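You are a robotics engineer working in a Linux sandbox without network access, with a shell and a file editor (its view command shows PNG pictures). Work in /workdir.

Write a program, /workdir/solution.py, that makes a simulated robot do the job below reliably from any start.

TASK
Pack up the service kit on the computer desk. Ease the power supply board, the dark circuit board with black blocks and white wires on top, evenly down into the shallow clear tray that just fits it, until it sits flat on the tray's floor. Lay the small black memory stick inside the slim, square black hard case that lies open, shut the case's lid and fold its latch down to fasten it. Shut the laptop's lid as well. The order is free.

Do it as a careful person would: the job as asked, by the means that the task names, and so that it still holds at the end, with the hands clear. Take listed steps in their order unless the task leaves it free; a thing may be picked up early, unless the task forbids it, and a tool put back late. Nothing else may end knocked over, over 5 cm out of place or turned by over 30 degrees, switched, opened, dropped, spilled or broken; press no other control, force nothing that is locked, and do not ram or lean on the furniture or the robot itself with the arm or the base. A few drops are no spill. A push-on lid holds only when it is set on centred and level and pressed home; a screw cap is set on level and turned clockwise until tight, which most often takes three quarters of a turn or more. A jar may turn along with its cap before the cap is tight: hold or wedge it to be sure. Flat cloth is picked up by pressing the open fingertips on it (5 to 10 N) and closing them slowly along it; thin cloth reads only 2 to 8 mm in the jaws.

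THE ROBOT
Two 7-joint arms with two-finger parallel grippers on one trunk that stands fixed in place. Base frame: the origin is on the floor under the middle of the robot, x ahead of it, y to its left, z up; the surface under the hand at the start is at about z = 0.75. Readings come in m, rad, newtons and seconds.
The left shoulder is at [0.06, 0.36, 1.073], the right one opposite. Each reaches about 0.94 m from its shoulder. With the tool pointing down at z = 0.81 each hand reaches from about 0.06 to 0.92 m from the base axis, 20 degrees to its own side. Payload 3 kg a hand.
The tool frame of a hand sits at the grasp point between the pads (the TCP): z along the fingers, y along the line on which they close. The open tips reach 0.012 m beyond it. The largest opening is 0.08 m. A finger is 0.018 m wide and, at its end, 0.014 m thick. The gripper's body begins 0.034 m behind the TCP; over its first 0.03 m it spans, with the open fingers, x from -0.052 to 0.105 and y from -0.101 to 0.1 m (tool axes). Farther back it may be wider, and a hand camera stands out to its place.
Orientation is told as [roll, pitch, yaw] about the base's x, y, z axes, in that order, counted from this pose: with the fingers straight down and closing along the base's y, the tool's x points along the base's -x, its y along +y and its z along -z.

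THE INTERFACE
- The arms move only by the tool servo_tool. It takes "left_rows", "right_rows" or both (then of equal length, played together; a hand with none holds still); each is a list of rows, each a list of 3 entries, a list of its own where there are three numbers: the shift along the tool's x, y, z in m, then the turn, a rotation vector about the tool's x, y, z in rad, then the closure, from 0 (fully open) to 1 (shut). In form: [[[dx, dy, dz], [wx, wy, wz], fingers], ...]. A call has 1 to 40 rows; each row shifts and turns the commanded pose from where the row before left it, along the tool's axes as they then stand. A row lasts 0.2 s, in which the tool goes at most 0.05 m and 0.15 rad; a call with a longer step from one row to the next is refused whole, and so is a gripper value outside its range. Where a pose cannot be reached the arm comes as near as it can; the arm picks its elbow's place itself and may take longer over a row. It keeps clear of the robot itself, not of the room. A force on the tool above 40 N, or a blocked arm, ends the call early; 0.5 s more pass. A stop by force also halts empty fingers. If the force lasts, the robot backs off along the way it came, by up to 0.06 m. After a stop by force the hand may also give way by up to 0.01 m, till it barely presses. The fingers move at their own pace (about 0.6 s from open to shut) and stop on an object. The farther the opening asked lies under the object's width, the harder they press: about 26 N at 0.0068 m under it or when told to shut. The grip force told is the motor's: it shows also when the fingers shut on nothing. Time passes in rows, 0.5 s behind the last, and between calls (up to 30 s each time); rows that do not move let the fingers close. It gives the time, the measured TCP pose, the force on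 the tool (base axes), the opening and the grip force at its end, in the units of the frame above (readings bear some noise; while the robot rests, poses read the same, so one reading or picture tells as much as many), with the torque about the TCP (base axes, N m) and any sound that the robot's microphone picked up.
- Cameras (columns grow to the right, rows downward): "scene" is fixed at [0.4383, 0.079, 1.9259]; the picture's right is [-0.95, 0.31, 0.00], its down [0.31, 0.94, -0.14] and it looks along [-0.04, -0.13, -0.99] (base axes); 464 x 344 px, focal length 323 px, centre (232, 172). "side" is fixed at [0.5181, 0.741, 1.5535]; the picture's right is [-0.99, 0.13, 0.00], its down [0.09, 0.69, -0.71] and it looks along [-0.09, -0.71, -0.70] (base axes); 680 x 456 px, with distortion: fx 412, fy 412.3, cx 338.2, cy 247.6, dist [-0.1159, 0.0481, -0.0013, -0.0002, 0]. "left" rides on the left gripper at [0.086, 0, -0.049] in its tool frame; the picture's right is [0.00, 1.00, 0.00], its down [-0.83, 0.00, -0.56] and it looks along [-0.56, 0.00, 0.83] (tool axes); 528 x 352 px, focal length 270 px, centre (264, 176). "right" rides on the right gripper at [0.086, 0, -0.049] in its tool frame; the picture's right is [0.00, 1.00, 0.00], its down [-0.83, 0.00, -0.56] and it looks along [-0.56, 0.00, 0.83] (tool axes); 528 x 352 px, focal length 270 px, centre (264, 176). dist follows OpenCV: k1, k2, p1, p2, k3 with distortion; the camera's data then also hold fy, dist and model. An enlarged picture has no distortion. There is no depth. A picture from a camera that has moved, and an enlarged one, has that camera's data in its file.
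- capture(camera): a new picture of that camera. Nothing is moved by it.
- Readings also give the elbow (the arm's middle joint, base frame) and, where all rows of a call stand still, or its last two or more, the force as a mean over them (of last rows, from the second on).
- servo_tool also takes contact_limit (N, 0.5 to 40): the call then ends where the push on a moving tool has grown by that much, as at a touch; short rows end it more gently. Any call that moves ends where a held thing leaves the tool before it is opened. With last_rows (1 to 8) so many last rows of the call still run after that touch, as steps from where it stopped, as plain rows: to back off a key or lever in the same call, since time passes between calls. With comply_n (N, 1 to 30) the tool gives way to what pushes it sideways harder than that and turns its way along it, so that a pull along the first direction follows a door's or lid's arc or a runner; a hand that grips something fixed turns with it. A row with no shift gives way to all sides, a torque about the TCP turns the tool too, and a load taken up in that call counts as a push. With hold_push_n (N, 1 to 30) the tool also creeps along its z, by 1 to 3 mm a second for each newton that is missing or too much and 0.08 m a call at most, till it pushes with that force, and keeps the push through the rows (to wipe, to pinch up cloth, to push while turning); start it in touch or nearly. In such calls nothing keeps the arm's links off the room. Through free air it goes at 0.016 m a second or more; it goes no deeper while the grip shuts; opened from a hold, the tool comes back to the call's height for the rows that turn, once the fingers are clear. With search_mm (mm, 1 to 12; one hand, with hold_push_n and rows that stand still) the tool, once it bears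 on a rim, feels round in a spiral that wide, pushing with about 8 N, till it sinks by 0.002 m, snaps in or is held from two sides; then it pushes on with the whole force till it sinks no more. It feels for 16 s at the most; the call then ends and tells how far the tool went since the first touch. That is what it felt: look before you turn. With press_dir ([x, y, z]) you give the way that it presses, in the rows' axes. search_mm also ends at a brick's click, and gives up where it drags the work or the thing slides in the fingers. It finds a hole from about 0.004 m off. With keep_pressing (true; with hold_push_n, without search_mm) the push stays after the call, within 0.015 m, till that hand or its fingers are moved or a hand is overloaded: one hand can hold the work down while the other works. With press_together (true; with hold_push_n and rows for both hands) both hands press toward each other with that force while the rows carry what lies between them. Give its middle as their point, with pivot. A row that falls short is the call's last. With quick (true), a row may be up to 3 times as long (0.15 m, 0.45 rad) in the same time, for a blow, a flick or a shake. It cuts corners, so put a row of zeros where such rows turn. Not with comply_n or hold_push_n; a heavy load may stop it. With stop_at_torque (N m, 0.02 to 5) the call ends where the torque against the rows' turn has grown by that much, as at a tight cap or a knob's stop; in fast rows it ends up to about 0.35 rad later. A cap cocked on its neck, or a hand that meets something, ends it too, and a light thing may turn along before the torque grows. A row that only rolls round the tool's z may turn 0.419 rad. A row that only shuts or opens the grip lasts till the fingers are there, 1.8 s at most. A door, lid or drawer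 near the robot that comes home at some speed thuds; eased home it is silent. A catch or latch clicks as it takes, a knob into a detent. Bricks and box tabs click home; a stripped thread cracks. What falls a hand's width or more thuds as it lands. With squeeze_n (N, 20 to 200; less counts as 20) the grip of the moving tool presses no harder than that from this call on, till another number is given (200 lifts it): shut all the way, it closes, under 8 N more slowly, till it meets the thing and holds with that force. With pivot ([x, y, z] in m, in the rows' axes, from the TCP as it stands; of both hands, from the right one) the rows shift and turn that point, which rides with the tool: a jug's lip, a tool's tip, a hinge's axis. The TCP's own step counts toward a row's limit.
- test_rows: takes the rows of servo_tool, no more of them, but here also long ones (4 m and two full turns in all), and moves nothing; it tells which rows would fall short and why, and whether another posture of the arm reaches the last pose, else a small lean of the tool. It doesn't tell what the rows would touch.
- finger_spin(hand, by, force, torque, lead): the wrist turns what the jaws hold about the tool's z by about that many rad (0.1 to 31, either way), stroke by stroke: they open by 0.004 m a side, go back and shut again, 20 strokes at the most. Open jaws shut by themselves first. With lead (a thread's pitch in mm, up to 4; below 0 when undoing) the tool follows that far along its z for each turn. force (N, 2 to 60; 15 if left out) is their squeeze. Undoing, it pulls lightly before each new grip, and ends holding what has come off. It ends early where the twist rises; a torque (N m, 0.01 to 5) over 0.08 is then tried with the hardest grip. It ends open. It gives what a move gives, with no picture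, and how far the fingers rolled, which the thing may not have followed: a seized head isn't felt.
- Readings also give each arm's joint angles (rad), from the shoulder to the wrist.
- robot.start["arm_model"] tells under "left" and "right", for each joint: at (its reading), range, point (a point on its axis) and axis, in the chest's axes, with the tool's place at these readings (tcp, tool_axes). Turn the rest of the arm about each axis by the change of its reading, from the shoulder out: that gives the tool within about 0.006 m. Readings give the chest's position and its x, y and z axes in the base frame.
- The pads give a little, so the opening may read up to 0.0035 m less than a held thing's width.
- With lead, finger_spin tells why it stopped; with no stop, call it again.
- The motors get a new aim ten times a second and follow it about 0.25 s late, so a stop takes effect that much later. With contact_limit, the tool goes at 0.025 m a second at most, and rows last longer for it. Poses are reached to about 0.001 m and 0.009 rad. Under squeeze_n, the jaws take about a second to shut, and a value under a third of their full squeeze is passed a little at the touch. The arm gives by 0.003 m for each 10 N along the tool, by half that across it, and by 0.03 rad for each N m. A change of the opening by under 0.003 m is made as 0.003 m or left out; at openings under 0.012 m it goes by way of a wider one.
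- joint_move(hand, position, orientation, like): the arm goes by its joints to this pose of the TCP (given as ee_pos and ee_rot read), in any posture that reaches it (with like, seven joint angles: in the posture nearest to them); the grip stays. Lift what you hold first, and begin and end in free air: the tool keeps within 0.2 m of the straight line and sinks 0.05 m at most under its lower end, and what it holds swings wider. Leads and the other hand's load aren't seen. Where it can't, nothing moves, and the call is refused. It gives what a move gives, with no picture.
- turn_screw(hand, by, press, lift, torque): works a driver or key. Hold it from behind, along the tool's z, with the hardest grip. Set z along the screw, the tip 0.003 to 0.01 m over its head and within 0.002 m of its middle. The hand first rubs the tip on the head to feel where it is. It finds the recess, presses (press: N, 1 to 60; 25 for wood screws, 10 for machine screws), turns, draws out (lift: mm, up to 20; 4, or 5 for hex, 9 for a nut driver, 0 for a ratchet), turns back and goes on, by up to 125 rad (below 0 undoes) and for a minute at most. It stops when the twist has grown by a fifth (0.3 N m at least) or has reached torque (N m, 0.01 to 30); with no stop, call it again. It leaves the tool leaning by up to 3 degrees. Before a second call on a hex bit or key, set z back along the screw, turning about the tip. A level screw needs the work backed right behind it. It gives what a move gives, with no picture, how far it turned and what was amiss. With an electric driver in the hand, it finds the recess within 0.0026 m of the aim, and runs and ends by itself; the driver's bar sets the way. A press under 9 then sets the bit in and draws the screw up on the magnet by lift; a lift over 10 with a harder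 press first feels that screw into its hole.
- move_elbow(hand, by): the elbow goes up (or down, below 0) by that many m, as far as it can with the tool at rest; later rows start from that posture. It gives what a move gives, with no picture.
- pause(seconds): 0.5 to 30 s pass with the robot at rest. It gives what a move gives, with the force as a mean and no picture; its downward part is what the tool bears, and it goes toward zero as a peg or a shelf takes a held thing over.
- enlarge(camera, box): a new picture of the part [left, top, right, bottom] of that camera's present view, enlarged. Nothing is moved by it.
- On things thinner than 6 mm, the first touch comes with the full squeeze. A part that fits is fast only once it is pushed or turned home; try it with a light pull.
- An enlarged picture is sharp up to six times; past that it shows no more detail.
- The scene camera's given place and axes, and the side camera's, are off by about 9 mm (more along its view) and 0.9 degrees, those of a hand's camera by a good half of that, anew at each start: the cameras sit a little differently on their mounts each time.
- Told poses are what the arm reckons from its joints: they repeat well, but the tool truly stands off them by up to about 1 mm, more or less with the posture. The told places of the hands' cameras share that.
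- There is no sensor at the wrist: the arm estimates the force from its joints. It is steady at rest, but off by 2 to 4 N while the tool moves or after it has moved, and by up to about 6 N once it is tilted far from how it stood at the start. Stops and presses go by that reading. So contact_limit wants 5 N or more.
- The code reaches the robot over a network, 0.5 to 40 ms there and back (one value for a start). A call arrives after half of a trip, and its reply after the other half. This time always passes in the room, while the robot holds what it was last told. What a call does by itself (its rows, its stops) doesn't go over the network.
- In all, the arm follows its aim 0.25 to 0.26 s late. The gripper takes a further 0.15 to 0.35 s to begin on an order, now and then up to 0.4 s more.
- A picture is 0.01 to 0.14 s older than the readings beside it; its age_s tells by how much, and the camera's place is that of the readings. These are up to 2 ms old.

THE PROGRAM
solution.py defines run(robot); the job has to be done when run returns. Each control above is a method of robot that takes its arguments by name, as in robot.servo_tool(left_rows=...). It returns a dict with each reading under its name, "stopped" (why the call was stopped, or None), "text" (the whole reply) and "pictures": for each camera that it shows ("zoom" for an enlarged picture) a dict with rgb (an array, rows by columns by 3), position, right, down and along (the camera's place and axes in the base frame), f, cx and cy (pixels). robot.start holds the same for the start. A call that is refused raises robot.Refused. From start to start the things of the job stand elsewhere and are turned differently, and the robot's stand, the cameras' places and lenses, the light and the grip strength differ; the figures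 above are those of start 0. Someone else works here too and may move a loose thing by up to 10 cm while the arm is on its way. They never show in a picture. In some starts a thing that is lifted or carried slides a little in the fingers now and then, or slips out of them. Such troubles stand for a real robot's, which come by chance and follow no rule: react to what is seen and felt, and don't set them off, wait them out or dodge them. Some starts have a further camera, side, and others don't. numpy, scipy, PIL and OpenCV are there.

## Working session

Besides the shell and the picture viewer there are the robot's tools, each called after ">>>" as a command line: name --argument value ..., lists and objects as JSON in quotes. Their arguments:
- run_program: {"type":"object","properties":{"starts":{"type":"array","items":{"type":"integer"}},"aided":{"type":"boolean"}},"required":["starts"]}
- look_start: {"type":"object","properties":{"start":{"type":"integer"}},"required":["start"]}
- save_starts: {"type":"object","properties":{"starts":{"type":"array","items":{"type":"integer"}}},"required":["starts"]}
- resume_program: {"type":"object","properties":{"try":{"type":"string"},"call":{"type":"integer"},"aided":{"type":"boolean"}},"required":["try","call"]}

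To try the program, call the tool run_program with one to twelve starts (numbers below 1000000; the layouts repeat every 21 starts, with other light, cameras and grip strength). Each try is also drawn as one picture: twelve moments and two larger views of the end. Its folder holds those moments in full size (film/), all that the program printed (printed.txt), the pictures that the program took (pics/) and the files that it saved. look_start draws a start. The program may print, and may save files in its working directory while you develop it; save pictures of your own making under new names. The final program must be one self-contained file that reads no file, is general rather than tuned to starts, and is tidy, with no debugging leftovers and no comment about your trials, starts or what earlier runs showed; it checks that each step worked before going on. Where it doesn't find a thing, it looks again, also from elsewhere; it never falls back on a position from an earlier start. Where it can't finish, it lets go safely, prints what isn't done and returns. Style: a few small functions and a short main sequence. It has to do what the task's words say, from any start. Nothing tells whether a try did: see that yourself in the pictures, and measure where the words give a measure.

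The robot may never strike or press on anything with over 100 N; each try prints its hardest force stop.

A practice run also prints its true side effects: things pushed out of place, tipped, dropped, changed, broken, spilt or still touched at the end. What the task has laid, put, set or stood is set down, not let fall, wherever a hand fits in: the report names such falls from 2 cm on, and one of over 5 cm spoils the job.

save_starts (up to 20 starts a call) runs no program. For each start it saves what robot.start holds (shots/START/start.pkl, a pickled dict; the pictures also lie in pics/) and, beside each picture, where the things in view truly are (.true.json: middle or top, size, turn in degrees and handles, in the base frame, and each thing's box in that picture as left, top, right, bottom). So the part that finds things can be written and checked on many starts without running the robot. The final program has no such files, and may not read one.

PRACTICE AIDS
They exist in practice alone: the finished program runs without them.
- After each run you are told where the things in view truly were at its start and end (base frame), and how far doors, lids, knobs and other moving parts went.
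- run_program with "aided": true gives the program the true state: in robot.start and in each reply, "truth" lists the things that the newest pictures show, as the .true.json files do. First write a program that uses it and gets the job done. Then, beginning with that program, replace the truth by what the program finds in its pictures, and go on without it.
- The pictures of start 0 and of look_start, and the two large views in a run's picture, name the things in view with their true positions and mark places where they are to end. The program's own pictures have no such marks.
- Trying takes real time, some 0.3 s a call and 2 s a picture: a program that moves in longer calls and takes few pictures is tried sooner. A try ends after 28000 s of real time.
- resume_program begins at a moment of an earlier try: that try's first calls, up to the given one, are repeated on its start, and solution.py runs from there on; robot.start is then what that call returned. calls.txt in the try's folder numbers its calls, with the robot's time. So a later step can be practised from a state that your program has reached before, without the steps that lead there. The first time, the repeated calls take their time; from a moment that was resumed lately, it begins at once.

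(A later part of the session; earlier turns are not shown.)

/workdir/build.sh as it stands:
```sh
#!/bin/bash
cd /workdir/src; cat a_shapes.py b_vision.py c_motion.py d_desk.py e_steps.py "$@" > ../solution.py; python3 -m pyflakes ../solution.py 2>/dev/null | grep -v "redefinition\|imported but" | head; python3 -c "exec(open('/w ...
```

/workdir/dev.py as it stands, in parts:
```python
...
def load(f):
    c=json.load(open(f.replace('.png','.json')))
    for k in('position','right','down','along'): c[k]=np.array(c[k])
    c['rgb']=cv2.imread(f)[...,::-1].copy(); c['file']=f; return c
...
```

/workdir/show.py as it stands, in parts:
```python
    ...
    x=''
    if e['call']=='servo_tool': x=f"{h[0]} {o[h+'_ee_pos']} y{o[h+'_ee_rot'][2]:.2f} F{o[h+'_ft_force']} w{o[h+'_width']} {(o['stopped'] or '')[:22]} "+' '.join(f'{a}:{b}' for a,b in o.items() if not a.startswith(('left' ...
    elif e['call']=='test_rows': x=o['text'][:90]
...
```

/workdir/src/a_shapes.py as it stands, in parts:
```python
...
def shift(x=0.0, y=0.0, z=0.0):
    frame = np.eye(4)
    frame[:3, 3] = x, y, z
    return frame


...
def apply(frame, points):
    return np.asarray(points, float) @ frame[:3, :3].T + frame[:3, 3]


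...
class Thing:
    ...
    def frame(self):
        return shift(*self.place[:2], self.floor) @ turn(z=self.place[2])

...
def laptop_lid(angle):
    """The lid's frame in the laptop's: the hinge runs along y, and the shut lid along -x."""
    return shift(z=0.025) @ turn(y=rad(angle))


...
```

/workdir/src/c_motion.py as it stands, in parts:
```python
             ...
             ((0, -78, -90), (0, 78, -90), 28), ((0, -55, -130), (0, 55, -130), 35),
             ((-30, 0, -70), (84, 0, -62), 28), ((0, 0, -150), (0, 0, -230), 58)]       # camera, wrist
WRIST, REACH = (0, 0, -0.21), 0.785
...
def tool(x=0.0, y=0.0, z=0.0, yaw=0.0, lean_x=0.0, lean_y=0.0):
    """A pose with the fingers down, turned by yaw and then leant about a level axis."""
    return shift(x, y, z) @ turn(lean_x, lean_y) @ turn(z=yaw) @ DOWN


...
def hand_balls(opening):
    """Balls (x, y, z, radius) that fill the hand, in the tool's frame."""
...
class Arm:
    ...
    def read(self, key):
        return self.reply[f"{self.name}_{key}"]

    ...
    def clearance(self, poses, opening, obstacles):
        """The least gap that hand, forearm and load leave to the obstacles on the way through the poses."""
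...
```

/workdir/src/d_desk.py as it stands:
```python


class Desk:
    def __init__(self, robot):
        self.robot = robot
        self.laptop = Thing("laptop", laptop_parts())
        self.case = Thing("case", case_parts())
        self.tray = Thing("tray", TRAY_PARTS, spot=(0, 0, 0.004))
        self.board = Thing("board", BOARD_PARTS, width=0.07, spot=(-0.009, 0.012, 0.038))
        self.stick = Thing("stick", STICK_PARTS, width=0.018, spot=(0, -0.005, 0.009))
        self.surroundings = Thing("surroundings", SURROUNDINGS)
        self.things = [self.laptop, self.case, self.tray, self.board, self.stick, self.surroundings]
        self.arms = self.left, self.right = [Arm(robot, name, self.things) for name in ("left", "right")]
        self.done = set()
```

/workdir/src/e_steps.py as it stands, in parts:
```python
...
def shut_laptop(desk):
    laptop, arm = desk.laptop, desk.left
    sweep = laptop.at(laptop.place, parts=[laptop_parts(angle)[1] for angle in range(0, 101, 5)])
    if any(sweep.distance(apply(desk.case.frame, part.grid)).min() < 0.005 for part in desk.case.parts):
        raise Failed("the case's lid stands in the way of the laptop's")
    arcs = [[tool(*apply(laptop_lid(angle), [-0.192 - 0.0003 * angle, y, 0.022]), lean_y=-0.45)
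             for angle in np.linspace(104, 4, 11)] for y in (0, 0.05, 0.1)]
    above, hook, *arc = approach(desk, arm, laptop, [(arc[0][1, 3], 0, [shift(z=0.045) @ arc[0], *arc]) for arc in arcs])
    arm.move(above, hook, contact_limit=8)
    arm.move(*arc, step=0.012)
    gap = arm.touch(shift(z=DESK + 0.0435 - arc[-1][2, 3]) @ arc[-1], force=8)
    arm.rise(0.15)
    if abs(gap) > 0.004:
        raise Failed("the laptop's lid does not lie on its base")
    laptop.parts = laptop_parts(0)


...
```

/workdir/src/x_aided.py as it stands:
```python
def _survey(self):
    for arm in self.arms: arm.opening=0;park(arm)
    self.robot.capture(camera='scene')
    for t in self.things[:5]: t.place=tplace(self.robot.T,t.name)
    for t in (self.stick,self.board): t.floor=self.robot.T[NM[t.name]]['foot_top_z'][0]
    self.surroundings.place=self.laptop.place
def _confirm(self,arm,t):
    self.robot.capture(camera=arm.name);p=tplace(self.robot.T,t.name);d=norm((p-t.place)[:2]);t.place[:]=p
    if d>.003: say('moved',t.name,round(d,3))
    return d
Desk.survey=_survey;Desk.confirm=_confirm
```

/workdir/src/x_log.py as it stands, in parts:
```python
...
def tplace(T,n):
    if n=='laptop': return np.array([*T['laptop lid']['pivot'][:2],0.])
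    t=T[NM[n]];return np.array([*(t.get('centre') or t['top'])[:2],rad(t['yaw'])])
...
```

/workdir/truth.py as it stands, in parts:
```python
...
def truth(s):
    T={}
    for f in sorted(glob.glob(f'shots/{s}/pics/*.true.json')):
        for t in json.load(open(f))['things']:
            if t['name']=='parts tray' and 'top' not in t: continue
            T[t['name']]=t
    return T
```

```bash
cd /workdir && python3 show.py 008_start0 | cut -c1-220
```

```text
0 0.0  start {'case': (0.519 -0.187 0.761 119.0 0) 'board': (0.439 -0.379 0.774 148.0 0) 'tray': (0.764 -0.266 86.0) 'stick': (0.47 0.388 0.754 137.0 0) 'allet lid': 110.0 'let latch': 80.0 'aptop lid': 101.0}
1 3.2 _survey/park/travel/move l [0.2999 0.3692 1.1695] y-0.00 F[1.5 -2.0 0.0] w0.0   
2 6.9 _survey/park/travel/move r [0.2995 -0.3701 1.1703] y0.00 F[0.3 -1.6 0.4] w0.0   
3  _survey capture 
   >> shut_laptop: the hand has no room at the laptop
4  _survey capture 
8 11.2 ck/pick/approach/travel/move l [0.466 0.3848 0.8653] y0.82 F[2.6 -1.0 0.1] w0.0   
9  stick/pick/approach/_confirm capture 
10 12.9 tow_stick/pick/approach/grip l [0.4663 0.3846 0.8653] y0.82 F[1.9 0.0 -0.3] w0.0399   
11 14.0 stow_stick/pick/move l [0.4663 0.3837 0.8044] y0.82 F[0.7 -2.1 0.9] w0.0399   
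12 16.5 stow_stick/pick/move l [0.4658 0.3838 0.7643] y0.82 F[1.1 0.0 -0.4] w0.0399   
13 18.0 stow_stick/pick/grip l [0.4658 0.3838 0.7643] y0.82 F[1.0 0.2 -0.2] w0.0172   {'stick': (0.47 0.388 0.755 137.0 0)}
14 18.9 stow_stick/pick/rise l [0.4657 0.3837 0.7787] y0.82 F[1.1 -0.5 -0.4] w0.0172   {'stick': (0.469 0.388 0.769 137.0 0)}
16 27.6 w_stick/approach/travel/move l [0.5201 -0.1873 0.8027] y-2.63 F[0.9 0.4 -0.5] w0.0172   {'stick': (0.515 -0.19 0.793 -61.0 0)}
17 28.2 w_stick/approach/travel/move l [0.5203 -0.1873 0.8028] y-2.63 F[1.0 -0.1 -0.5] w0.0172   {'stick': (0.516 -0.19 0.793 -61.0 0)}
18  stow_stick/approach/_confirm capture 
19 29.2 stow_stick/put/move l [0.5191 -0.187 0.7962] y-2.64 F[0.5 -1.0 -1.0] w0.0172   {'stick': (0.515 -0.19 0.786 -61.0 0)}
20 30.9 stow_stick/put/touch l [0.5191 -0.1868 0.7728] y-2.64 F[0.8 -0.2 -0.2] w0.0172   {'stick': (0.514 -0.189 0.763 -61.0 0)}
21 33.1 stow_stick/put/touch l [0.5195 -0.1873 0.7683] y-2.64 F[1.3 0.3 0.3] w0.0172 stopped in row 9 (left stopped in row 9 (left hand):the force on the tool changed by as much as was asked; the commanded pose now lies 
22 34.4 stow_stick/put/let_go/grip l [0.5194 -0.1873 0.7683] y-2.64 F[1.4 0.4 0.0] w0.0281   {'stick': (0.515 -0.19 0.758 -61.0 0)}
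23 35.7 stow_stick/put/let_go/rise l [0.5187 -0.1859 0.8678] y-2.64 F[2.3 -0.5 -0.1] w0.0281   
24  stow_stick/_confirm capture 
25 42.7 se/approach/park/travel/move l [0.2984 0.3694 1.1696] y0.00 F[1.5 -1.2 -0.2] w0.0281   
27 47.4 ut_case/approach/travel/move r [0.3964 -0.2997 0.9283] y0.51 F[-1.0 -1.0 -0.8] w0.0   
28  shut_case/approach/_confirm capture 
29 48.6 shut_case/approach/grip r [0.3963 -0.3 0.9285] y0.51 F[-1.1 -0.9 -0.5] w0.0   
30 51.3 shut_case/move r [0.4074 -0.2953 0.8808] y0.51 F[-1.0 -0.1 -1.8] w0.0   
31 56.4 shut_case/move r [0.5728 -0.2016 0.8043] y0.50 F[-1.0 -0.8 0.1] w0.0  heard:thud {'allet lid': -0.0 'let latch': 79.9}
32 57.3 shut_case/touch r [0.5747 -0.2023 0.7988] y0.50 F[-1.5 -0.8 0.9] w0.0   
33 59.4 shut_case/touch r [0.5746 -0.2025 0.7941] y0.51 F[-1.3 -0.4 0.7] w0.0 stopped in row 8 (righ stopped in row 8 (right hand):the force on the tool changed by as much as was asked; the commanded pose now lies on the
34 60.7 shut_case/rise r [0.5739 -0.2031 0.8935] y0.51 F[-1.0 0.4 -1.4] w0.0   
36 63.5 ke_room/approach/travel/move r [0.7651 -0.2648 0.8657] y-0.07 F[-1.5 -1.2 0.5] w0.0   
37  /make_room/approach/_confirm capture 
38 64.6 oard/make_room/approach/grip r [0.7651 -0.2647 0.8658] y-0.07 F[-1.2 -1.1 0.2] w0.0   
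39 65.7 seat_board/make_room/move r [0.7645 -0.2664 0.7868] y-0.07 F[-1.0 0.4 -0.2] w0.0   
40 67.0 seat_board/make_room/touch r [0.7634 -0.2656 0.7711] y-0.07 F[0.6 -0.5 -0.9] w0.0   
41 68.9 seat_board/make_room/touch r [0.7639 -0.2657 0.7663] y-0.07 F[0.4 -0.5 0.7] w0.0 stopped in row 7 (righ stopped in row 7 (right hand):the force on the tool changed by as much as was asked; the commanded pose now 
42 70.8 seat_board/make_room r [0.7455 -0.2657 0.7661] y-0.07 F[1.9 -1.5 5.7] w0.0   {'tray': (0.746 -0.266 86.0)}
43 72.2 seat_board/make_room/rise r [0.7439 -0.2659 0.8634] y-0.07 F[-0.8 -1.1 0.9] w0.0   {'tray': (0.745 -0.266 86.0)}
44  eat_board/make_room/_confirm capture 
   >> moved tray 0.019
47 75.5 rd/pick/approach/travel/move r [0.4469 -0.3821 0.8819] y-0.56 F[-1.0 -0.4 -0.7] w0.0   
48  board/pick/approach/_confirm capture 
49 77.4 eat_board/pick/approach/grip r [0.4469 -0.3822 0.8819] y-0.56 F[-0.9 -0.6 -0.5] w0.08   
50 78.5 seat_board/pick/move r [0.4466 -0.3843 0.8232] y-0.56 F[-1.2 -0.3 -0.2] w0.08   
51 81.2 seat_board/pick/move r [0.4466 -0.3844 0.782] y-0.56 F[0.4 -1.3 0.9] w0.08   
52 83.2 seat_board/pick/grip r [0.4467 -0.3844 0.782] y-0.55 F[0.2 -1.1 1.9] w0.0697   
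53 84.1 seat_board/pick/rise r [0.4466 -0.3844 0.7969] y-0.56 F[0.1 0.1 -0.8] w0.0697   {'board': (0.439 -0.379 0.789 148.0 0)}
55 89.8 t_board/approach/travel/move r [0.7445 -0.2755 0.8225] y-1.64 F[-0.1 -1.3 0.0] w0.0697   {'board': (0.745 -0.266 0.815 86.0 1)}
56  seat_board/approach/_confirm capture 
57 90.7 seat_board/put/move r [0.7442 -0.2745 0.8138] y-1.65 F[0.9 -1.0 -0.6] w0.0697   {'board': (0.745 -0.265 0.806 85.0 0)}
58 92.4 seat_board/put/touch r [0.744 -0.2759 0.7916] y-1.64 F[0.0 -0.5 -0.7] w0.0697   {'board': (0.745 -0.266 0.784 86.0 0)}
59 95.0 seat_board/put/touch r [0.7446 -0.2749 0.7859] y-1.64 F[-0.8 -1.3 0.5] w0.0697 stopped in row 10 (rig stopped in row 10 (right hand):the force on the tool changed by as much as was asked; the commanded pose now l
60 96.3 seat_board/put/let_go/grip r [0.7444 -0.2744 0.7862] y-1.64 F[-2.7 0.3 2.6] w0.0798   {'board': (0.746 -0.266 0.778 86.0 0)}
61 97.6 seat_board/put/let_go/rise r [0.7445 -0.2752 0.8853] y-1.64 F[-0.8 0.0 1.2] w0.0798   
62  seat_board/_confirm capture 
64 103.0 n_latch/approach/travel/move r [0.595 -0.145 0.8703] y0.50 F[-0.2 -1.3 1.4] w0.0798   
65  sten_latch/approach/_confirm capture 
66 104.9 fasten_latch/approach/grip r [0.5949 -0.1451 0.87] y0.50 F[-0.3 -1.3 1.1] w0.0   
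67 106.0 fasten_latch/move r [0.5939 -0.145 0.8008] y0.51 F[-0.4 0.4 1.2] w0.0   
68 110.1 fasten_latch/move r [0.5941 -0.145 0.7665] y0.51 F[-1.4 -1.8 -2.0] w0.0  heard:click {'case': (0.518 -0.188 0.761 119.0 0) 'stick': (0.514 -0.19 0.758 -61.0 0) 'let latch': 0.1}
69 111.4 fasten_latch/rise r [0.5931 -0.1456 0.8661] y0.51 F[0.1 -0.5 1.1] w0.0   
70  fasten_latch/_confirm capture 
71 116.5 _survey/park/travel/move r [0.2996 -0.3684 1.1698] y-0.00 F[-0.3 -0.2 1.4] w0.0   
72  _survey capture 
   >> shut_laptop: the hand has no room at the laptop
73  _survey capture 
74  _survey capture 
   >> shut_laptop: the hand has no room at the laptop
75  _survey capture 
76  _survey capture 
   >> shut_laptop: the hand has no room at the laptop
77  _survey capture 
78  _survey capture 
   >> shut_laptop: the hand has no room at the laptop
79  _survey capture 
80  _survey capture 
   >> shut_laptop: the hand has no room at the laptop
81  _survey capture 
   >> Not done: shut the laptop
82   capture 
```

```bash
cd /workdir && cat > off.py <<'E'
import pickle,sys
from truth import truth
exec(''.join(open('src/'+f).read() for f in('a_shapes.py','b_vision.py','c_motion.py','d_desk.py','e_steps.py','x_log.py')))
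print=_print
class Fake:
    def __init__(s,n): s.start=pickle.load(open(f'shots/{n}/start.pkl','rb'));s.T=truth(n)
    def test_rows(s,**k): return {}
def world(n):
    r=Fake(n);d=Desk(r)
    for t in d.things[:5]: t.place=tplace(r.T,t.name)
    d.surroundings.place=d.laptop.place;return d
E
python3 - <<'E'
exec(open('off.py').read())
d=world(0);arc=[d.laptop.frame@tool(*apply(laptop_lid(a), [-0.192 - 0.0003 * a, 0, 0.022]), lean_y=-0.45) for a in np.linspace(104,4,11)]
for t in d.things: print(t.name,d.left.clearance([shift(z=.045)@arc[0],arc[0]],0,[t]),d.left.clearance(arc,0,[t]))
print(len(hand_balls(0)))
E
```

```text
laptop 0.01120034662848442 -0.0068894725105201025
case 0.29119981049103777 0.1548684738852874
tray 0.3087792762318529 0.3087792762318529
board 0.4747762797835708 0.3147092596949636
stick 0.36957138135174833 0.18234768084688308
surroundings 9.070124128809573e-05 9.070124128809573e-05
162
```

```bash
cd /workdir && sed -i 's/((-30, 0, -70), (84, 0, -62), 28)/((-22, 0, -70), (84, 0, -62), 28)/' src/c_motion.py && sed -i 's/np.linspace(104, 4, 11)/np.linspace(103.5, 4, 11)/' src/e_steps.py && ./build.sh x_log.py x_aided.py
sed -i "s/{(o\['stopped'\] or '')\[:22\]}/{(o['stopped'] or '').split(':')[-1][:24]}/; s/a not in('t','stopped','text')/a not in('t','text') and not a.startswith('stopped')/" show.py
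```

```text
714 ../solution.py
```

>>> run_program --starts '[1,2,3,4,5,6,7,8,9,17,18,19]' --aided true

```text
start 1: the program ran to its end; ended at 128 s after 86 calls; force stops 0; side effects: none; picture: runs/009_start1/film.png
truly, at the start (base frame, m): power supply board middle [0.42, -0.428, 0.774], turned -161.0 degrees; parts tray top [0.674, -0.29, 0.754], turned -102.0 degrees; memory stick middle [0.471, 0.342, 0.754], turned -75.0 degrees; hard tool wallet middle [0.363, -0.181, 0.761], turned 155.0 degrees; hard tool wallet lid middle [0.323, -0.266, 0.834], turned to 110.0 degrees (shut 0.0, open 110.0); hard tool wallet latch middle [0.311, -0.291, 0.905], turned to 80.0 degrees (shut 0.0, open 80.0); laptop lid middle [0.62, 0.15, 0.887], turned to 101.0 degrees (shut 0.0, open 125.0); sheet of notes middle [0.705, 0.181, 1.334], its own corners [[0.641, 0.286, 1.3], [0.641, 0.076, 1.3], [0.782, 0.076, 1.341], [0.782, 0.286, 1.341]], 92% lying open
truly, at the end (base frame, m): power supply board middle [0.656, -0.289, 0.778], turned 78.0 degrees; parts tray top [0.656, -0.29, 0.754], turned -102.0 degrees; memory stick middle [0.36, -0.187, 0.758], turned 155.0 degrees; hard tool wallet middle [0.363, -0.182, 0.761], turned 155.0 degrees; hard tool wallet lid middle [0.362, -0.184, 0.776], turned to -0.0 degrees (shut 0.0, open 110.0); hard tool wallet latch middle [0.392, -0.12, 0.768], turned to 0.1 degrees (shut 0.0, open 80.0); laptop lid middle [0.62, 0.15, 0.887], turned to 101.0 degrees (shut 0.0, open 125.0); small glue bottle middle [0.72, 0.322, 1.156], turned -90.0 degrees; small white cap middle [0.405, 0.338, 0.757], turned -90.0 degrees; yellow ruler middle [0.395, 0.378, 0.751], turned -80.0 degrees; black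 box file middle [0.815, -0.015, 1.216], turned -90.0 degrees; white mains lead hank middle [0.636, 0.47, 0.894], turned -90.0 degrees
truly, parts that move: hard tool wallet lid turns from 0 (shut) to 110 (open) degrees: 110 at the start, -0 to 110 on the way, -0 at the end; hard tool wallet latch turns from 0 (shut) to 80 (open) degrees: 80 at the start, 0.1 to 80 on the way, 0.1 at the end; laptop lid turns from 0 (shut) to 125 (open) degrees: 101 at the start, 101 to 101 on the way, 101 at the end; laptop power button slides from 0 (shut) to 2 (open) mm: -0 at the start, -0 to -0 on the way, -0 at the end
shut_laptop: the hand has no room at the laptop
Traceback (most recent call last):
  File "solution.py", line 701, in run
    try: _run(SPY)
         ~~~~^^^^^
  File "solution.py", line 660, in run
    desk.survey()
    ~~~~~~~~~~~^^
  File "solution.py", line 705, in _survey
    for arm in self.arms: arm.opening=0;park(arm)
                                        ~~~~^^^^^
  File "solution.py", line 492, in park
    arm.travel(home)
    ~~~~~~~~~~^^^^^^
  File "solution.py", line 439, in travel
    self.move(*self.route(goal), step=0.02 if self.load else 0.04)
    ~~~~~~~~~^^^^^^^^^^^^^^^^^^^^^^^^^^^^^^^^^^^^^^^^^^^^^^^^^^^^^
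  File "solution.py", line 386, in move
    raise Failed(f"the {self.name} hand did not arrive ({stopped})")
<run_path>.Failed: the right hand did not arrive (stopped in row 12 (right hand): the arm was blocked (forearm on something outside); the commanded pose is now the measured one)

start 2: the program ran to its end; ended at 66 s after 68 calls; force stops 0; side effects: none; picture: runs/009_start2/film.png
truly, at the start (base frame, m): power supply board middle [0.512, -0.443, 0.774], turned 125.0 degrees; parts tray top [0.688, -0.528, 0.754], turned -112.0 degrees; memory stick middle [0.431, 0.376, 0.754], turned -12.0 degrees; hard tool wallet middle [0.535, -0.226, 0.761], turned 9.0 degrees; hard tool wallet lid middle [0.521, -0.133, 0.834], turned to 110.0 degrees (shut 0.0, open 110.0); hard tool wallet latch middle [0.517, -0.106, 0.905], turned to 80.0 degrees (shut 0.0, open 80.0); laptop lid middle [0.67, 0.1, 0.887], turned to 101.0 degrees (shut 0.0, open 125.0); sheet of notes middle [0.755, 0.131, 1.334], its own corners [[0.691, 0.236, 1.3], [0.691, 0.026, 1.3], [0.832, 0.026, 1.341], [0.832, 0.236, 1.341]], 92% lying open; oil bottle middle [0.79, 0.2, 1.176], turned -90.0 degrees; black cable pouch middle [0.848, 0.043, 1.178], turned -90.0 degrees; washer tin middle [0.79, 0.24, 0.976], turned -90.0 degrees; lacquer can middle [0.775, -0.018, 1.449], turned -140.0 degrees; cream box middle [0.83, 0.06, 0.981], turned -90.0 degrees; black box file middle [0.865, -0.065, 1.216], turned -90.0 degrees; laptop middle [0.544, 0.1, 0.761], turned -90.0 degrees
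truly, at the end (base frame, m): power supply board middle [0.512, -0.443, 0.774], turned 125.0 degrees; parts tray top [0.688, -0.528, 0.754], turned -112.0 degrees; memory stick middle [0.538, -0.232, 0.758], turned -21.0 degrees; hard tool wallet middle [0.535, -0.226, 0.761], turned 9.0 degrees; hard tool wallet lid middle [0.521, -0.133, 0.834], turned to 110.0 degrees (shut 0.0, open 110.0); hard tool wallet latch middle [0.517, -0.106, 0.905], turned to 80.0 degrees (shut 0.0, open 80.0); laptop lid middle [0.67, 0.1, 0.887], turned to 101.0 degrees (shut 0.0, open 125.0); small speaker middle [0.86, -0.064, 1.021], turned -90.0 degrees; black box file middle [0.865, -0.065, 1.216], turned -90.0 degrees; laptop power button middle [0.63, -0.045, 0.77], slid to -0.0 (shut 0.0, open 0.002); black cable pouch middle [0.848, 0.043, 1.178], turned -90.0 degrees; cream box middle [0.83, 0.06, 0.981], turned -90.0 degrees
truly, parts that move: hard tool wallet lid turns from 0 (shut) to 110 (open) degrees: 110 at the start, 110 to 110 on the way, 110 at the end; hard tool wallet latch turns from 0 (shut) to 80 (open) degrees: 80 at the start, 80 to 80 on the way, 80 at the end; laptop lid turns from 0 (shut) to 125 (open) degrees: 101 at the start, 101 to 101 on the way, 101 at the end; laptop power button slides from 0 (shut) to 2 (open) mm: -0 at the start, -0 to -0 on the way, -0 at the end
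shut_laptop: the hand has no room at the laptop
shut_case: the left hand did not arrive (None)
t arrive ({stopped})")
<run_path>.Failed: the left hand did not arrive (None)

During handling of the above exception, another exception occurred:

Traceback (most recent call last):
  File "solution.py", line 701, in run
    try: _run(SPY)
         ~~~~^^^^^
  File "solution.py", line 669, in run
    desk.survey()
    ~~~~~~~~~~~^^
  File "solution.py", line 705, in _survey
    for arm in self.arms: arm.opening=0;park(arm)
                                        ~~~~^^^^^
  File "solution.py", line 492, in park
    arm.travel(home)
    ~~~~~~~~~~^^^^^^
  File "solution.py", line 439, in travel
    self.move(*self.route(goal), step=0.02 if self.load else 0.04)
    ~~~~~~~~~^^^^^^^^^^^^^^^^^^^^^^^^^^^^^^^^^^^^^^^^^^^^^^^^^^^^^
  File "solution.py", line 386, in move
    raise Failed(f"the {self.name} hand did not arrive ({stopped})")
<run_path>.Failed: the left hand did not arrive (None)

start 3: the program ran to its end; ended at 111 s after 72 calls; force stops 0; side effects: none; picture: runs/009_start3/film.png
truly, at the start (base frame, m): power supply board middle [0.653, -0.424, 0.774], turned 9.0 degrees; parts tray top [0.78, -0.203, 0.754], turned 40.0 degrees; memory stick middle [0.566, 0.436, 0.754], turned -73.0 degrees; hard tool wallet middle [0.555, -0.171, 0.761], turned -95.0 degrees; hard tool wallet lid middle [0.648, -0.179, 0.834], turned to 110.0 degrees (shut 0.0, open 110.0); hard tool wallet latch middle [0.676, -0.181, 0.905], turned to 80.0 degrees (shut 0.0, open 80.0); laptop lid middle [0.77, 0.15, 0.887], turned to 101.0 degrees (shut 0.0, open 125.0); sheet of notes middle [0.855, 0.181, 1.334], its own corners [[0.791, 0.286, 1.3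], [0.791, 0.076, 1.3], [0.932, 0.076, 1.341], [0.932, 0.286, 1.341]], 92% lying open; oil bottle middle [0.89, 0.25, 1.176], turned -90.0 degrees; laptop middle [0.644, 0.15, 0.761], turned -90.0 degrees; small white cap middle [0.555, 0.338, 0.757], turned -90.0 degrees; washer tin middle [0.89, 0.29, 0.976], turned -90.0 degrees; black cable pouch middle [0.948, 0.093, 1.178], turned -90.0 degrees
truly, at the end (base frame, m): power supply board middle [0.78, -0.203, 0.778], turned 40.0 degrees; parts tray top [0.781, -0.204, 0.754], turned 40.0 degrees; memory stick middle [0.561, -0.172, 0.758], turned -95.0 degrees; hard tool wallet middle [0.556, -0.171, 0.761], turned -95.0 degrees; hard tool wallet lid middle [0.558, -0.171, 0.776], turned to -0.0 degrees (shut 0.0, open 110.0); hard tool wallet latch middle [0.487, -0.165, 0.768], turned to 0.1 degrees (shut 0.0, open 80.0); laptop lid middle [0.77, 0.15, 0.887], turned to 101.0 degrees (shut 0.0, open 125.0)
truly, parts that move: hard tool wallet lid turns from 0 (shut) to 110 (open) degrees: 110 at the start, -0 to 110 on the way, -0 at the end; hard tool wallet latch turns from 0 (shut) to 80 (open) degrees: 80 at the start, 0.1 to 80 on the way, 0.1 at the end; laptop lid turns from 0 (shut) to 125 (open) degrees: 101 at the start, 101 to 101 on the way, 101 at the end; laptop power button slides from 0 (shut) to 2 (open) mm: -0 at the start, -0 to -0 on the way, -0 at the end
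shut_laptop: the hand has no room at the laptop
shut_laptop: the hand has no room at the laptop
shut_laptop: the hand has no room at the laptop
shut_laptop: the hand has no room at the laptop
shut_laptop: the hand has no room at the laptop
shut_laptop: the hand has no room at the laptop
Not done: shut the laptop

start 4: the program ran to its end; ended at 218 s after 147 calls; force stops 0; side effects: none; picture: runs/009_start4/film.png
truly, at the start (base frame, m): power supply board middle [0.479, -0.334, 0.774], turned 53.0 degrees; parts tray top [0.697, -0.389, 0.754], turned -110.0 degrees; memory stick middle [0.436, 0.422, 0.754], turned -85.0 degrees; hard tool wallet middle [0.437, -0.151, 0.761], turned 177.0 degrees; hard tool wallet lid middle [0.433, -0.245, 0.834], turned to 110.0 degrees (shut 0.0, open 110.0); hard tool wallet latch middle [0.431, -0.272, 0.905], turned to 80.0 degrees (shut 0.0, open 80.0); laptop lid middle [0.67, 0.15, 0.887], turned to 101.0 degrees (shut 0.0, open 125.0); sheet of notes middle [0.755, 0.181, 1.334], its own corners [[0.691, 0.286, 1.3], [0.691, 0.076, 1.3], [0.832, 0.076, 1.341], [0.832, 0.286, 1.341]], 92% lying open; black cable pouch middle [0.848, 0.093, 1.178], turned -90.0 degrees; oil bottle middle [0.79, 0.25, 1.176], turned -90.0 degrees; lacquer can middle [0.775, 0.032, 1.449], turned -140.0 degrees; black box file middle [0.865, -0.015, 1.216], turned -90.0 degrees; small glue bottle middle [0.77, 0.322, 1.156], turned -90.0 degrees; cream box middle [0.83, 0.11, 0.981], turned -90.0 degrees; small speaker middle [0.86, -0.014, 1.021], turned -90.0 degrees; flux remover can middle [0.871, 0.141, 1.431], turned -130.0 degrees
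truly, at the end (base frame, m): power supply board middle [0.52, -0.347, 0.774], turned 53.0 degrees; parts tray top [0.697, -0.389, 0.754], turned -110.0 degrees; memory stick middle [0.436, -0.154, 0.758], turned 177.0 degrees; hard tool wallet middle [0.437, -0.151, 0.761], turned 177.0 degrees; hard tool wallet lid middle [0.437, -0.153, 0.776], turned to -0.0 degrees (shut 0.0, open 110.0); hard tool wallet latch middle [0.441, -0.077, 0.778], turned to 79.9 degrees (shut 0.0, open 80.0); laptop lid middle [0.67, 0.15, 0.887], turned to 101.0 degrees (shut 0.0, open 125.0); small white cap middle [0.455, 0.338, 0.757], turned -90.0 degrees; yellow ruler middle [0.445, 0.377, 0.751], turned -80.0 degrees
truly, parts that move: hard tool wallet lid turns from 0 (shut) to 110 (open) degrees: 110 at the start, -0 to 110 on the way, -0 at the end; hard tool wallet latch turns from 0 (shut) to 80 (open) degrees: 80 at the start, 79.9 to 80 on the way, 79.9 at the end; laptop lid turns from 0 (shut) to 125 (open) degrees: 101 at the start, 101 to 101 on the way, 101 at the end; laptop power button slides from 0 (shut) to 2 (open) mm: -0 at the start, -0 to -0 on the way, -0 at the end
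shut_laptop: the hand has no room at the laptop
stow_stick: the left hand did not arrive (stopped in row 11 (left hand): the force on the tool changed by as much as was asked; the commanded pose now lies on the row's line, as far along as the tool got)
seat_board: the hand has no room at the board
shut_laptop: the hand has no room at the laptop
shut_case: the right hand did not arrive (stopped in row 13 (right hand): the arm was blocked; the commanded pose is now the measured one)
seat_board: the hand has no room at the board
shut_laptop: the hand has no room at the laptop
shut_case: the right hand did not arrive (stopped in row 11 (right hand): the arm was blocked; the commanded pose is now the measured one)
seat_board: the hand has no room at the board
shut_laptop: the hand has no room at the laptop
shut_case: the right hand did not arrive (stopped in row 11 (right hand): the arm was blocked (forearm on something outside); the commanded pose is now the measured one)
seat_board: the hand has no room at the board
shut_laptop: the hand has no room at the laptop
shut_case: the right hand did not arrive (stopped in row 13 (right hand): the arm was blocked; the commanded pose is now the measured one)
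seat_board: the hand has no room at the board
shut_laptop: the hand has no room at the laptop
seat_board: the board slipped out of the fingers
ng of the above exception, another exception occurred:

Traceback (most recent call last):
  File "solution.py", line 701, in run
    try: _run(SPY)
         ~~~~^^^^^
  File "solution.py", line 669, in run
    desk.survey()
    ~~~~~~~~~~~^^
  File "solution.py", line 705, in _survey
    for arm in self.arms: arm.opening=0;park(arm)
                                        ~~~~^^^^^
  File "solution.py", line 492, in park
    arm.travel(home)
    ~~~~~~~~~~^^^^^^
  File "solution.py", line 439, in travel
    self.move(*self.route(goal), step=0.02 if self.load else 0.04)
    ~~~~~~~~~^^^^^^^^^^^^^^^^^^^^^^^^^^^^^^^^^^^^^^^^^^^^^^^^^^^^^
  File "solution.py", line 386, in move
    raise Failed(f"the {self.name} hand did not arrive ({stopped})")
<run_path>.Failed: the right hand did not arrive (stopped in row 13 (right hand): the arm was blocked; the commanded pose is now the measured one)

start 5: the program ran to its end; ended at 88 s after 58 calls; force stops 0; side effects: none; picture: runs/009_start5/film.png
truly, at the start (base frame, m): power supply board middle [0.622, -0.578, 0.774], turned 173.0 degrees; parts tray top [0.83, -0.284, 0.754], turned 145.0 degrees; memory stick middle [0.519, 0.103, 0.754], turned 157.0 degrees; hard tool wallet middle [0.597, -0.364, 0.761], turned 129.0 degrees; hard tool wallet lid middle [0.523, -0.422, 0.834], turned to 110.0 degrees (shut 0.0, open 110.0); hard tool wallet latch middle [0.502, -0.439, 0.905], turned to 80.0 degrees (shut 0.0, open 80.0); laptop lid middle [0.82, 0.05, 0.887], turned to 101.0 degrees (shut 0.0, open 125.0); laptop middle [0.694, 0.05, 0.761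], turned -90.0 degrees; sheet of notes middle [0.905, 0.081, 1.334], its own corners [[0.841, 0.186, 1.3], [0.841, -0.024, 1.3], [0.982, -0.024, 1.341], [0.982, 0.186, 1.341]], 92% lying open; cream box middle [0.98, 0.01, 0.981], turned -90.0 degrees; washer tin middle [0.94, 0.19, 0.976], turned -90.0 degrees
truly, at the end (base frame, m): power supply board middle [0.838, -0.291, 0.778], turned -35.0 degrees; parts tray top [0.838, -0.292, 0.754], turned 145.0 degrees; memory stick middle [0.539, 0.044, 0.754], turned 151.0 degrees; hard tool wallet middle [0.597, -0.364, 0.761], turned 129.0 degrees; hard tool wallet lid middle [0.523, -0.422, 0.834], turned to 110.0 degrees (shut 0.0, open 110.0); hard tool wallet latch middle [0.502, -0.439, 0.905], turned to 80.0 degrees (shut 0.0, open 80.0); laptop lid middle [0.82, 0.05, 0.887], turned to 101.0 degrees (shut 0.0, open 125.0); small speaker middle [1.01, -0.114, 1.021], turned -90.0 degrees; black box file middle [1.015, -0.115, 1.216], turned -90.0 degrees; clear parts tray middle [0.838, -0.292, 0.762], turned 145.0 degrees; cream box middle [0.98, 0.01, 0.981], turned -90.0 degrees; laptop power button middle [0.78, -0.095, 0.77], slid to -0.0 (shut 0.0, open 0.002); pen pot middle [1.05, -0.34, 0.799], turned -90.0 degrees; notebook middle [1.04, -0.515, 0.866], turned -10.0 degrees; nozzles carton middle [1.05, -0.52, 0.805], turned -95.0 degrees; lacquer can middle [0.925, -0.068, 1.449], turned -140.0 degrees
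truly, parts that move: hard tool wallet lid turns from 0 (shut) to 110 (open) degrees: 110 at the start, 110 to 110 on the way, 110 at the end; hard tool wallet latch turns from 0 (shut) to 80 (open) degrees: 80 at the start, 80 to 80 on the way, 80 at the end; laptop lid turns from 0 (shut) to 125 (open) degrees: 101 at the start, 101 to 101 on the way, 101 at the end; laptop power button slides from 0 (shut) to 2 (open) mm: -0 at the start, -0 to -0 on the way, -0 at the end
shut_laptop: the hand has no room at the laptop
stow_stick: the fingers missed the stick
Traceback (most recent call last):
  File "solution.py", line 701, in run
    try: _run(SPY)
         ~~~~^^^^^
  File "solution.py", line 660, in run
    desk.survey()
    ~~~~~~~~~~~^^
  File "solution.py", line 705, in _survey
    for arm in self.arms: arm.opening=0;park(arm)
                                        ~~~~^^^^^
  File "solution.py", line 492, in park
    arm.travel(home)
    ~~~~~~~~~~^^^^^^
  File "solution.py", line 439, in travel
    self.move(*self.route(goal), step=0.02 if self.load else 0.04)
    ~~~~~~~~~^^^^^^^^^^^^^^^^^^^^^^^^^^^^^^^^^^^^^^^^^^^^^^^^^^^^^
  File "solution.py", line 386, in move
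    raise Failed(f"the {self.name} hand did not arrive ({stopped})")
<run_path>.Failed: the right hand did not arrive (None)

start 6: the program ran to its end; ended at 166 s after 111 calls; force stops 0; side effects: none; picture: runs/009_start6/film.png
truly, at the start (base frame, m): power supply board middle [0.412, -0.405, 0.774], turned 36.0 degrees; parts tray top [0.66, -0.337, 0.754], turned -120.0 degrees; memory stick middle [0.521, 0.342, 0.754], turned -75.0 degrees; hard tool wallet middle [0.521, -0.14, 0.761], turned -151.0 degrees; hard tool wallet lid middle [0.566, -0.222, 0.834], turned to 110.0 degrees (shut 0.0, open 110.0); hard tool wallet latch middle [0.58, -0.246, 0.905], turned to 80.0 degrees (shut 0.0, open 80.0); laptop lid middle [0.67, 0.15, 0.887], turned to 101.0 degrees (shut 0.0, open 125.0); oil bottle middle [0.79, 0.25, 1.176], turned -90.0 degrees; sheet of notes middle [0.755, 0.181, 1.334], its own corners [[0.691, 0.286, 1.3], [0.691, 0.076, 1.3], [0.832, 0.076, 1.341], [0.832, 0.286, 1.341]], 92% lying open; small glue bottle middle [0.77, 0.322, 1.156], turned -90.0 degrees; black cable pouch middle [0.848, 0.093, 1.178], turned -90.0 degrees; washer tin middle [0.79, 0.29, 0.976], turned -90.0 degrees; cream box middle [0.83, 0.11, 0.981], turned -90.0 degrees; black box file middle [0.865, -0.015, 1.216], turned -90.0 degrees; small speaker middle [0.86, -0.014, 1.021], turned -90.0 degrees; clear parts tray middle [0.66, -0.337, 0.762], turned -120.0 degrees
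truly, at the end (base frame, m): power supply board middle [0.661, -0.337, 0.778], turned 60.0 degrees; parts tray top [0.661, -0.337, 0.754], turned -120.0 degrees; memory stick middle [0.52, -0.148, 0.758], turned -151.0 degrees; hard tool wallet middle [0.521, -0.142, 0.761], turned -151.0 degrees; hard tool wallet lid middle [0.522, -0.144, 0.776], turned to -0.0 degrees (shut 0.0, open 110.0); hard tool wallet latch middle [0.488, -0.082, 0.768], turned to 0.1 degrees (shut 0.0, open 80.0); laptop lid middle [0.67, 0.15, 0.887], turned to 101.0 degrees (shut 0.0, open 125.0); small white cap middle [0.455, 0.338, 0.757], turned -90.0 degrees; yellow ruler middle [0.445, 0.378, 0.751], turned -80.0 degrees
truly, parts that move: hard tool wallet lid turns from 0 (shut) to 110 (open) degrees: 110 at the start, -0 to 110 on the way, -0 at the end; hard tool wallet latch turns from 0 (shut) to 80 (open) degrees: 80 at the start, 0.1 to 80 on the way, 0.1 at the end; laptop lid turns from 0 (shut) to 125 (open) degrees: 101 at the start, 101 to 101 on the way, 101 at the end; laptop power button slides from 0 (shut) to 2 (open) mm: -0 at the start, -0 to -0 on the way, -0 at the end
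shut_laptop: the hand has no room at the laptop
seat_board: the right hand did not arrive (stopped in row 12 (right hand): the held thing left the tool; the commanded pose is now the measured one)
shut_laptop: the hand has no room at the laptop
seat_board: the right hand did not arrive (stopped in row 7 (right hand): the force on the tool changed by as much as was asked; the commanded pose now lies on the row's line, as far along as the tool got)
shut_laptop: the hand has no room at the laptop
shut_laptop: the hand has no room at the laptop
shut_laptop: the hand has no room at the laptop
shut_laptop: the hand has no room at the laptop
Not done: shut the laptop

start 7: the program ran to its end; ended at 120 s after 102 calls; force stops 0; side effects: none; picture: runs/009_start7/film.png
truly, at the start (base frame, m): power supply board middle [0.459, -0.478, 0.774], turned -110.0 degrees; parts tray top [0.733, -0.466, 0.754], turned -123.0 degrees; memory stick middle [0.47, 0.38, 0.754], turned 149.0 degrees; hard tool wallet middle [0.73, -0.24, 0.761], turned -107.0 degrees; hard tool wallet lid middle [0.82, -0.267, 0.834], turned to 110.0 degrees (shut 0.0, open 110.0); hard tool wallet latch middle [0.846, -0.275, 0.905], turned to 80.0 degrees (shut 0.0, open 80.0); laptop lid middle [0.72, 0.1, 0.887], turned to 101.0 degrees (shut 0.0, open 125.0); sheet of notes middle [0.805, 0.131, 1.334], its own corners [[0.741, 0.236, 1.3], [0.741, 0.026, 1.3], [0.882, 0.026, 1.341], [0.882, 0.236, 1.341]], 92% lying open; oil bottle middle [0.84, 0.2, 1.176], turned -90.0 degrees; small glue bottle middle [0.82, 0.272, 1.156], turned -90.0 degrees; black cable pouch middle [0.898, 0.043, 1.178], turned -90.0 degrees; lacquer can middle [0.825, -0.018, 1.449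], turned -140.0 degrees; black box file middle [0.915, -0.065, 1.216], turned -90.0 degrees; washer tin middle [0.84, 0.24, 0.976], turned -90.0 degrees; cream box middle [0.88, 0.06, 0.981], turned -90.0 degrees; flux remover can middle [0.921, 0.091, 1.431], turned -130.0 degrees
truly, at the end (base frame, m): power supply board middle [0.413, 0.1, 0.785], turned -179.0 degrees; parts tray top [0.737, -0.468, 0.754], turned -123.0 degrees; memory stick middle [0.425, 0.1, 0.754], turned 90.0 degrees; hard tool wallet middle [0.73, -0.24, 0.761], turned -107.0 degrees; hard tool wallet lid middle [0.82, -0.267, 0.834], turned to 110.0 degrees (shut 0.0, open 110.0); hard tool wallet latch middle [0.846, -0.275, 0.905], turned to 80.0 degrees (shut 0.0, open 80.0); laptop lid middle [0.72, 0.1, 0.887], turned to 101.0 degrees (shut 0.0, open 125.0)
truly, parts that move: hard tool wallet lid turns from 0 (shut) to 110 (open) degrees: 110 at the start, 110 to 110 on the way, 110 at the end; hard tool wallet latch turns from 0 (shut) to 80 (open) degrees: 80 at the start, 80 to 80 on the way, 80 at the end; laptop lid turns from 0 (shut) to 125 (open) degrees: 101 at the start, 101 to 101 on the way, 101 at the end; laptop power button slides from 0 (shut) to 2 (open) mm: -0 at the start, -0 to -0 on the way, -0 at the end
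shut_laptop: the hand has no room at the laptop
stow_stick: the stick did not come to rest where it should
shut_laptop: the hand has no room at the laptop
stow_stick: the right hand did not arrive (stopped in row 2 (right hand): the force on the tool changed by as much as was asked; the commanded pose now lies on the row's line, as far along as the tool got)
shut_laptop: the hand has no room at the laptop
stow_stick: the hand has no room at the stick
shut_laptop: the hand has no room at the laptop
stow_stick: the hand has no room at the stick
shut_laptop: the hand has no room at the laptop
stow_stick: the hand has no room at the stick
shut_laptop: the hand has no room at the laptop
stow_stick: the hand has no room at the stick
Not done: shut the case
Not done: stow the stick
Not done: fasten the latch
Not done: shut the laptop

start 8: the program ran to its end; ended at 157 s after 122 calls; force stops 0; side effects: none; picture: runs/009_start8/film.png
truly, at the start (base frame, m): power supply board middle [0.402, -0.19, 0.774], turned -49.0 degrees; parts tray top [0.476, -0.411, 0.754], turned 124.0 degrees; memory stick middle [0.38, 0.414, 0.754], turned -58.0 degrees; hard tool wallet middle [0.64, -0.194, 0.761], turned -4.0 degrees; hard tool wallet lid middle [0.646, -0.101, 0.834], turned to 110.0 degrees (shut 0.0, open 110.0); hard tool wallet latch middle [0.648, -0.073, 0.905], turned to 80.0 degrees (shut 0.0, open 80.0); laptop lid middle [0.62, 0.15, 0.887], turned to 101.0 degrees (shut 0.0, open 125.0); oil bottle middle [0.74, 0.25, 1.176], turned -90.0 degrees; small glue bottle middle [0.72, 0.322, 1.156], turned -90.0 degrees; sheet of notes middle [0.705, 0.181, 1.334], its own corners [[0.641, 0.286, 1.3], [0.641, 0.076, 1.3], [0.782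, 0.076, 1.341], [0.782, 0.286, 1.341]], 92% lying open; black cable pouch middle [0.798, 0.093, 1.178], turned -90.0 degrees; washer tin middle [0.74, 0.29, 0.976], turned -90.0 degrees; cream box middle [0.78, 0.11, 0.981], turned -90.0 degrees; black box file middle [0.815, -0.015, 1.216], turned -90.0 degrees; laptop middle [0.494, 0.15, 0.761], turned -90.0 degrees; small speaker middle [0.81, -0.014, 1.021], turned -90.0 degrees
truly, at the end (base frame, m): power supply board middle [0.477, -0.412, 0.778], turned -56.0 degrees; parts tray top [0.477, -0.411, 0.754], turned 124.0 degrees; memory stick middle [0.64, -0.186, 0.758], turned -4.0 degrees; hard tool wallet middle [0.64, -0.191, 0.761], turned -4.0 degrees; hard tool wallet lid middle [0.64, -0.189, 0.776], turned to -0.0 degrees (shut 0.0, open 110.0); hard tool wallet latch middle [0.635, -0.26, 0.768], turned to 0.1 degrees (shut 0.0, open 80.0); laptop lid middle [0.62, 0.15, 0.887], turned to 101.0 degrees (shut 0.0, open 125.0); small glue bottle middle [0.72, 0.322, 1.156], turned -90.0 degrees; small white cap middle [0.405, 0.338, 0.757], turned -90.0 degrees; yellow ruler middle [0.395, 0.378, 0.751], turned -80.0 degrees; white mains lead hank middle [0.636, 0.47, 0.894], turned -90.0 degrees
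truly, parts that move: hard tool wallet lid turns from 0 (shut) to 110 (open) degrees: 110 at the start, -0 to 110 on the way, -0 at the end; hard tool wallet latch turns from 0 (shut) to 80 (open) degrees: 80 at the start, 0.1 to 80 on the way, 0.1 at the end; laptop lid turns from 0 (shut) to 125 (open) degrees: 101 at the start, 101 to 101 on the way, 101 at the end; laptop power button slides from 0 (shut) to 2 (open) mm: -0 at the start, -0 to -0 on the way, -0 at the end
shut_laptop: the hand has no room at the laptop
stow_stick: neither hand can take the stick to the case
shut_laptop: the hand has no room at the laptop
shut_laptop: the hand has no room at the laptop
shut_laptop: the hand has no room at the laptop
shut_laptop: the hand has no room at the laptop
shut_laptop: the hand has no room at the laptop
Not done: shut the laptop

start 9: the program ran to its end; ended at 146 s after 94 calls; force stops 0; side effects: none; picture: runs/009_start9/film.png
truly, at the start (base frame, m): power supply board middle [0.516, -0.49, 0.774], turned -124.0 degrees; parts tray top [0.772, -0.217, 0.754], turned 156.0 degrees; memory stick middle [0.425, 0.253, 0.754], turned 3.0 degrees; hard tool wallet middle [0.519, -0.178, 0.761], turned -102.0 degrees; hard tool wallet lid middle [0.611, -0.197, 0.834], turned to 110.0 degrees (shut 0.0, open 110.0); hard tool wallet latch middle [0.637, -0.203, 0.905], turned to 80.0 degrees (shut 0.0, open 80.0); laptop lid middle [0.72, 0.15, 0.887], turned to 101.0 degrees (shut 0.0, open 125.0); sheet of notes middle [0.805, 0.181, 1.334], its own corners [[0.741, 0.286, 1.3], [0.741, 0.076, 1.3], [0.882, 0.076, 1.341], [0.882, 0.286, 1.341]], 92% lying open; oil bottle middle [0.84, 0.25, 1.176], turned -90.0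 degrees; black cable pouch middle [0.899, 0.093, 1.178], turned -90.0 degrees; small glue bottle middle [0.82, 0.322, 1.156], turned -90.0 degrees; black box file middle [0.915, -0.015, 1.216], turned -90.0 degrees; lacquer can middle [0.825, 0.032, 1.449], turned -140.0 degrees; cream box middle [0.88, 0.11, 0.981], turned -90.0 degrees; small speaker middle [0.91, -0.014, 1.021], turned -90.0 degrees; washer tin middle [0.84, 0.29, 0.976], turned -90.0 degrees
truly, at the end (base frame, m): power supply board middle [0.772, -0.217, 0.778], turned -24.0 degrees; parts tray top [0.772, -0.217, 0.754], turned 156.0 degrees; memory stick middle [0.526, -0.179, 0.758], turned 78.0 degrees; hard tool wallet middle [0.522, -0.178, 0.761], turned -102.0 degrees; hard tool wallet lid middle [0.524, -0.178, 0.776], turned to -0.0 degrees (shut 0.0, open 110.0); hard tool wallet latch middle [0.454, -0.163, 0.768], turned to 0.1 degrees (shut 0.0, open 80.0); laptop lid middle [0.72, 0.15, 0.887], turned to 101.0 degrees (shut 0.0, open 125.0)
truly, parts that move: hard tool wallet lid turns from 0 (shut) to 110 (open) degrees: 110 at the start, -0 to 110 on the way, -0 at the end; hard tool wallet latch turns from 0 (shut) to 80 (open) degrees: 80 at the start, 0.1 to 80 on the way, 0.1 at the end; laptop lid turns from 0 (shut) to 125 (open) degrees: 101 at the start, 101 to 101 on the way, 101 at the end; laptop power button slides from 0 (shut) to 2 (open) mm: -0 at the start, -0 to -0 on the way, -0 at the end
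shut_laptop: the hand has no room at the laptop
stow_stick: the fingers missed the stick
shut_laptop: the hand has no room at the laptop
shut_laptop: the hand has no room at the laptop
shut_laptop: the hand has no room at the laptop
shut_laptop: the hand has no room at the laptop
shut_laptop: the hand has no room at the laptop
Not done: shut the laptop

start 17: the program ran to its end; ended at 97 s after 56 calls; force stops 0; side effects: none; picture: runs/009_start17/film.png
truly, at the start (base frame, m): power supply board middle [0.551, -0.348, 0.774], turned -136.0 degrees; parts tray top [0.803, -0.471, 0.754], turned -118.0 degrees; memory stick middle [0.564, 0.44, 0.754], turned 116.0 degrees; hard tool wallet middle [0.742, -0.25, 0.761], turned 9.0 degrees; hard tool wallet lid middle [0.727, -0.158, 0.834], turned to 110.0 degrees (shut 0.0, open 110.0); hard tool wallet latch middle [0.723, -0.13, 0.905], turned to 80.0 degrees (shut 0.0, open 80.0); laptop lid middle [0.77, 0.15, 0.887], turned to 101.0 degrees (shut 0.0, open 125.0); oil bottle middle [0.89, 0.25, 1.176], turned -90.0 degrees; small glue bottle middle [0.87, 0.322, 1.156], turned -90.0 degrees; sheet of notes middle [0.855, 0.181, 1.334], its own corners [[0.791, 0.286, 1.3], [0.791, 0.076, 1.3], [0.932, 0.076, 1.341], [0.932, 0.286, 1.341]], 92% lying open; black cable pouch middle [0.948, 0.093, 1.178], turned -90.0 degrees; washer tin middle [0.89, 0.29, 0.976], turned -90.0 degrees; cream box middle [0.93, 0.11, 0.981], turned -90.0 degrees; black box file middle [0.965, -0.015, 1.216], turned -90.0 degrees; small speaker middle [0.96, -0.014, 1.021], turned -90.0 degrees; laptop middle [0.644, 0.15, 0.761], turned -90.0 degrees
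truly, at the end (base frame, m): power supply board middle [0.795, -0.47, 0.778], turned 62.0 degrees; parts tray top [0.794, -0.472, 0.754], turned -117.0 degrees; memory stick middle [0.565, 0.439, 0.754], turned 116.0 degrees; hard tool wallet middle [0.742, -0.25, 0.761], turned 9.0 degrees; hard tool wallet lid middle [0.727, -0.158, 0.834], turned to 110.0 degrees (shut 0.0, open 110.0); hard tool wallet latch middle [0.723, -0.13, 0.905], turned to 80.0 degrees (shut 0.0, open 80.0); laptop lid middle [0.77, 0.15, 0.887], turned to 101.0 degrees (shut 0.0, open 125.0)
truly, parts that move: hard tool wallet lid turns from 0 (shut) to 110 (open) degrees: 110 at the start, 110 to 110 on the way, 110 at the end; hard tool wallet latch turns from 0 (shut) to 80 (open) degrees: 80 at the start, 80 to 80 on the way, 80 at the end; laptop lid turns from 0 (shut) to 125 (open) degrees: 101 at the start, 101 to 101 on the way, 101 at the end
shut_laptop: the hand has no room at the laptop
stow_stick: the stick did not come to rest where it should
Traceback (most recent call last):
  File "solution.py", line 701, in run
    try: _run(SPY)
         ~~~~^^^^^
  File "solution.py", line 660, in run
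    desk.survey()
    ~~~~~~~~~~~^^
  File "solution.py", line 705, in _survey
    for arm in self.arms: arm.opening=0;park(arm)
                                        ~~~~^^^^^
  File "solution.py", line 492, in park
    arm.travel(home)
    ~~~~~~~~~~^^^^^^
  File "solution.py", line 439, in travel
    self.move(*self.route(goal), step=0.02 if self.load else 0.04)
    ~~~~~~~~~^^^^^^^^^^^^^^^^^^^^^^^^^^^^^^^^^^^^^^^^^^^^^^^^^^^^^
  File "solution.py", line 386, in move
    raise Failed(f"the {self.name} hand did not arrive ({stopped})")
<run_path>.Failed: the right hand did not arrive (stopped in row 24 (right hand): the arm was blocked; the commanded pose is now the measured one)

start 18: the program ran to its end; ended at 91 s after 54 calls; force stops 0; side effects: none; picture: runs/009_start18/film.png
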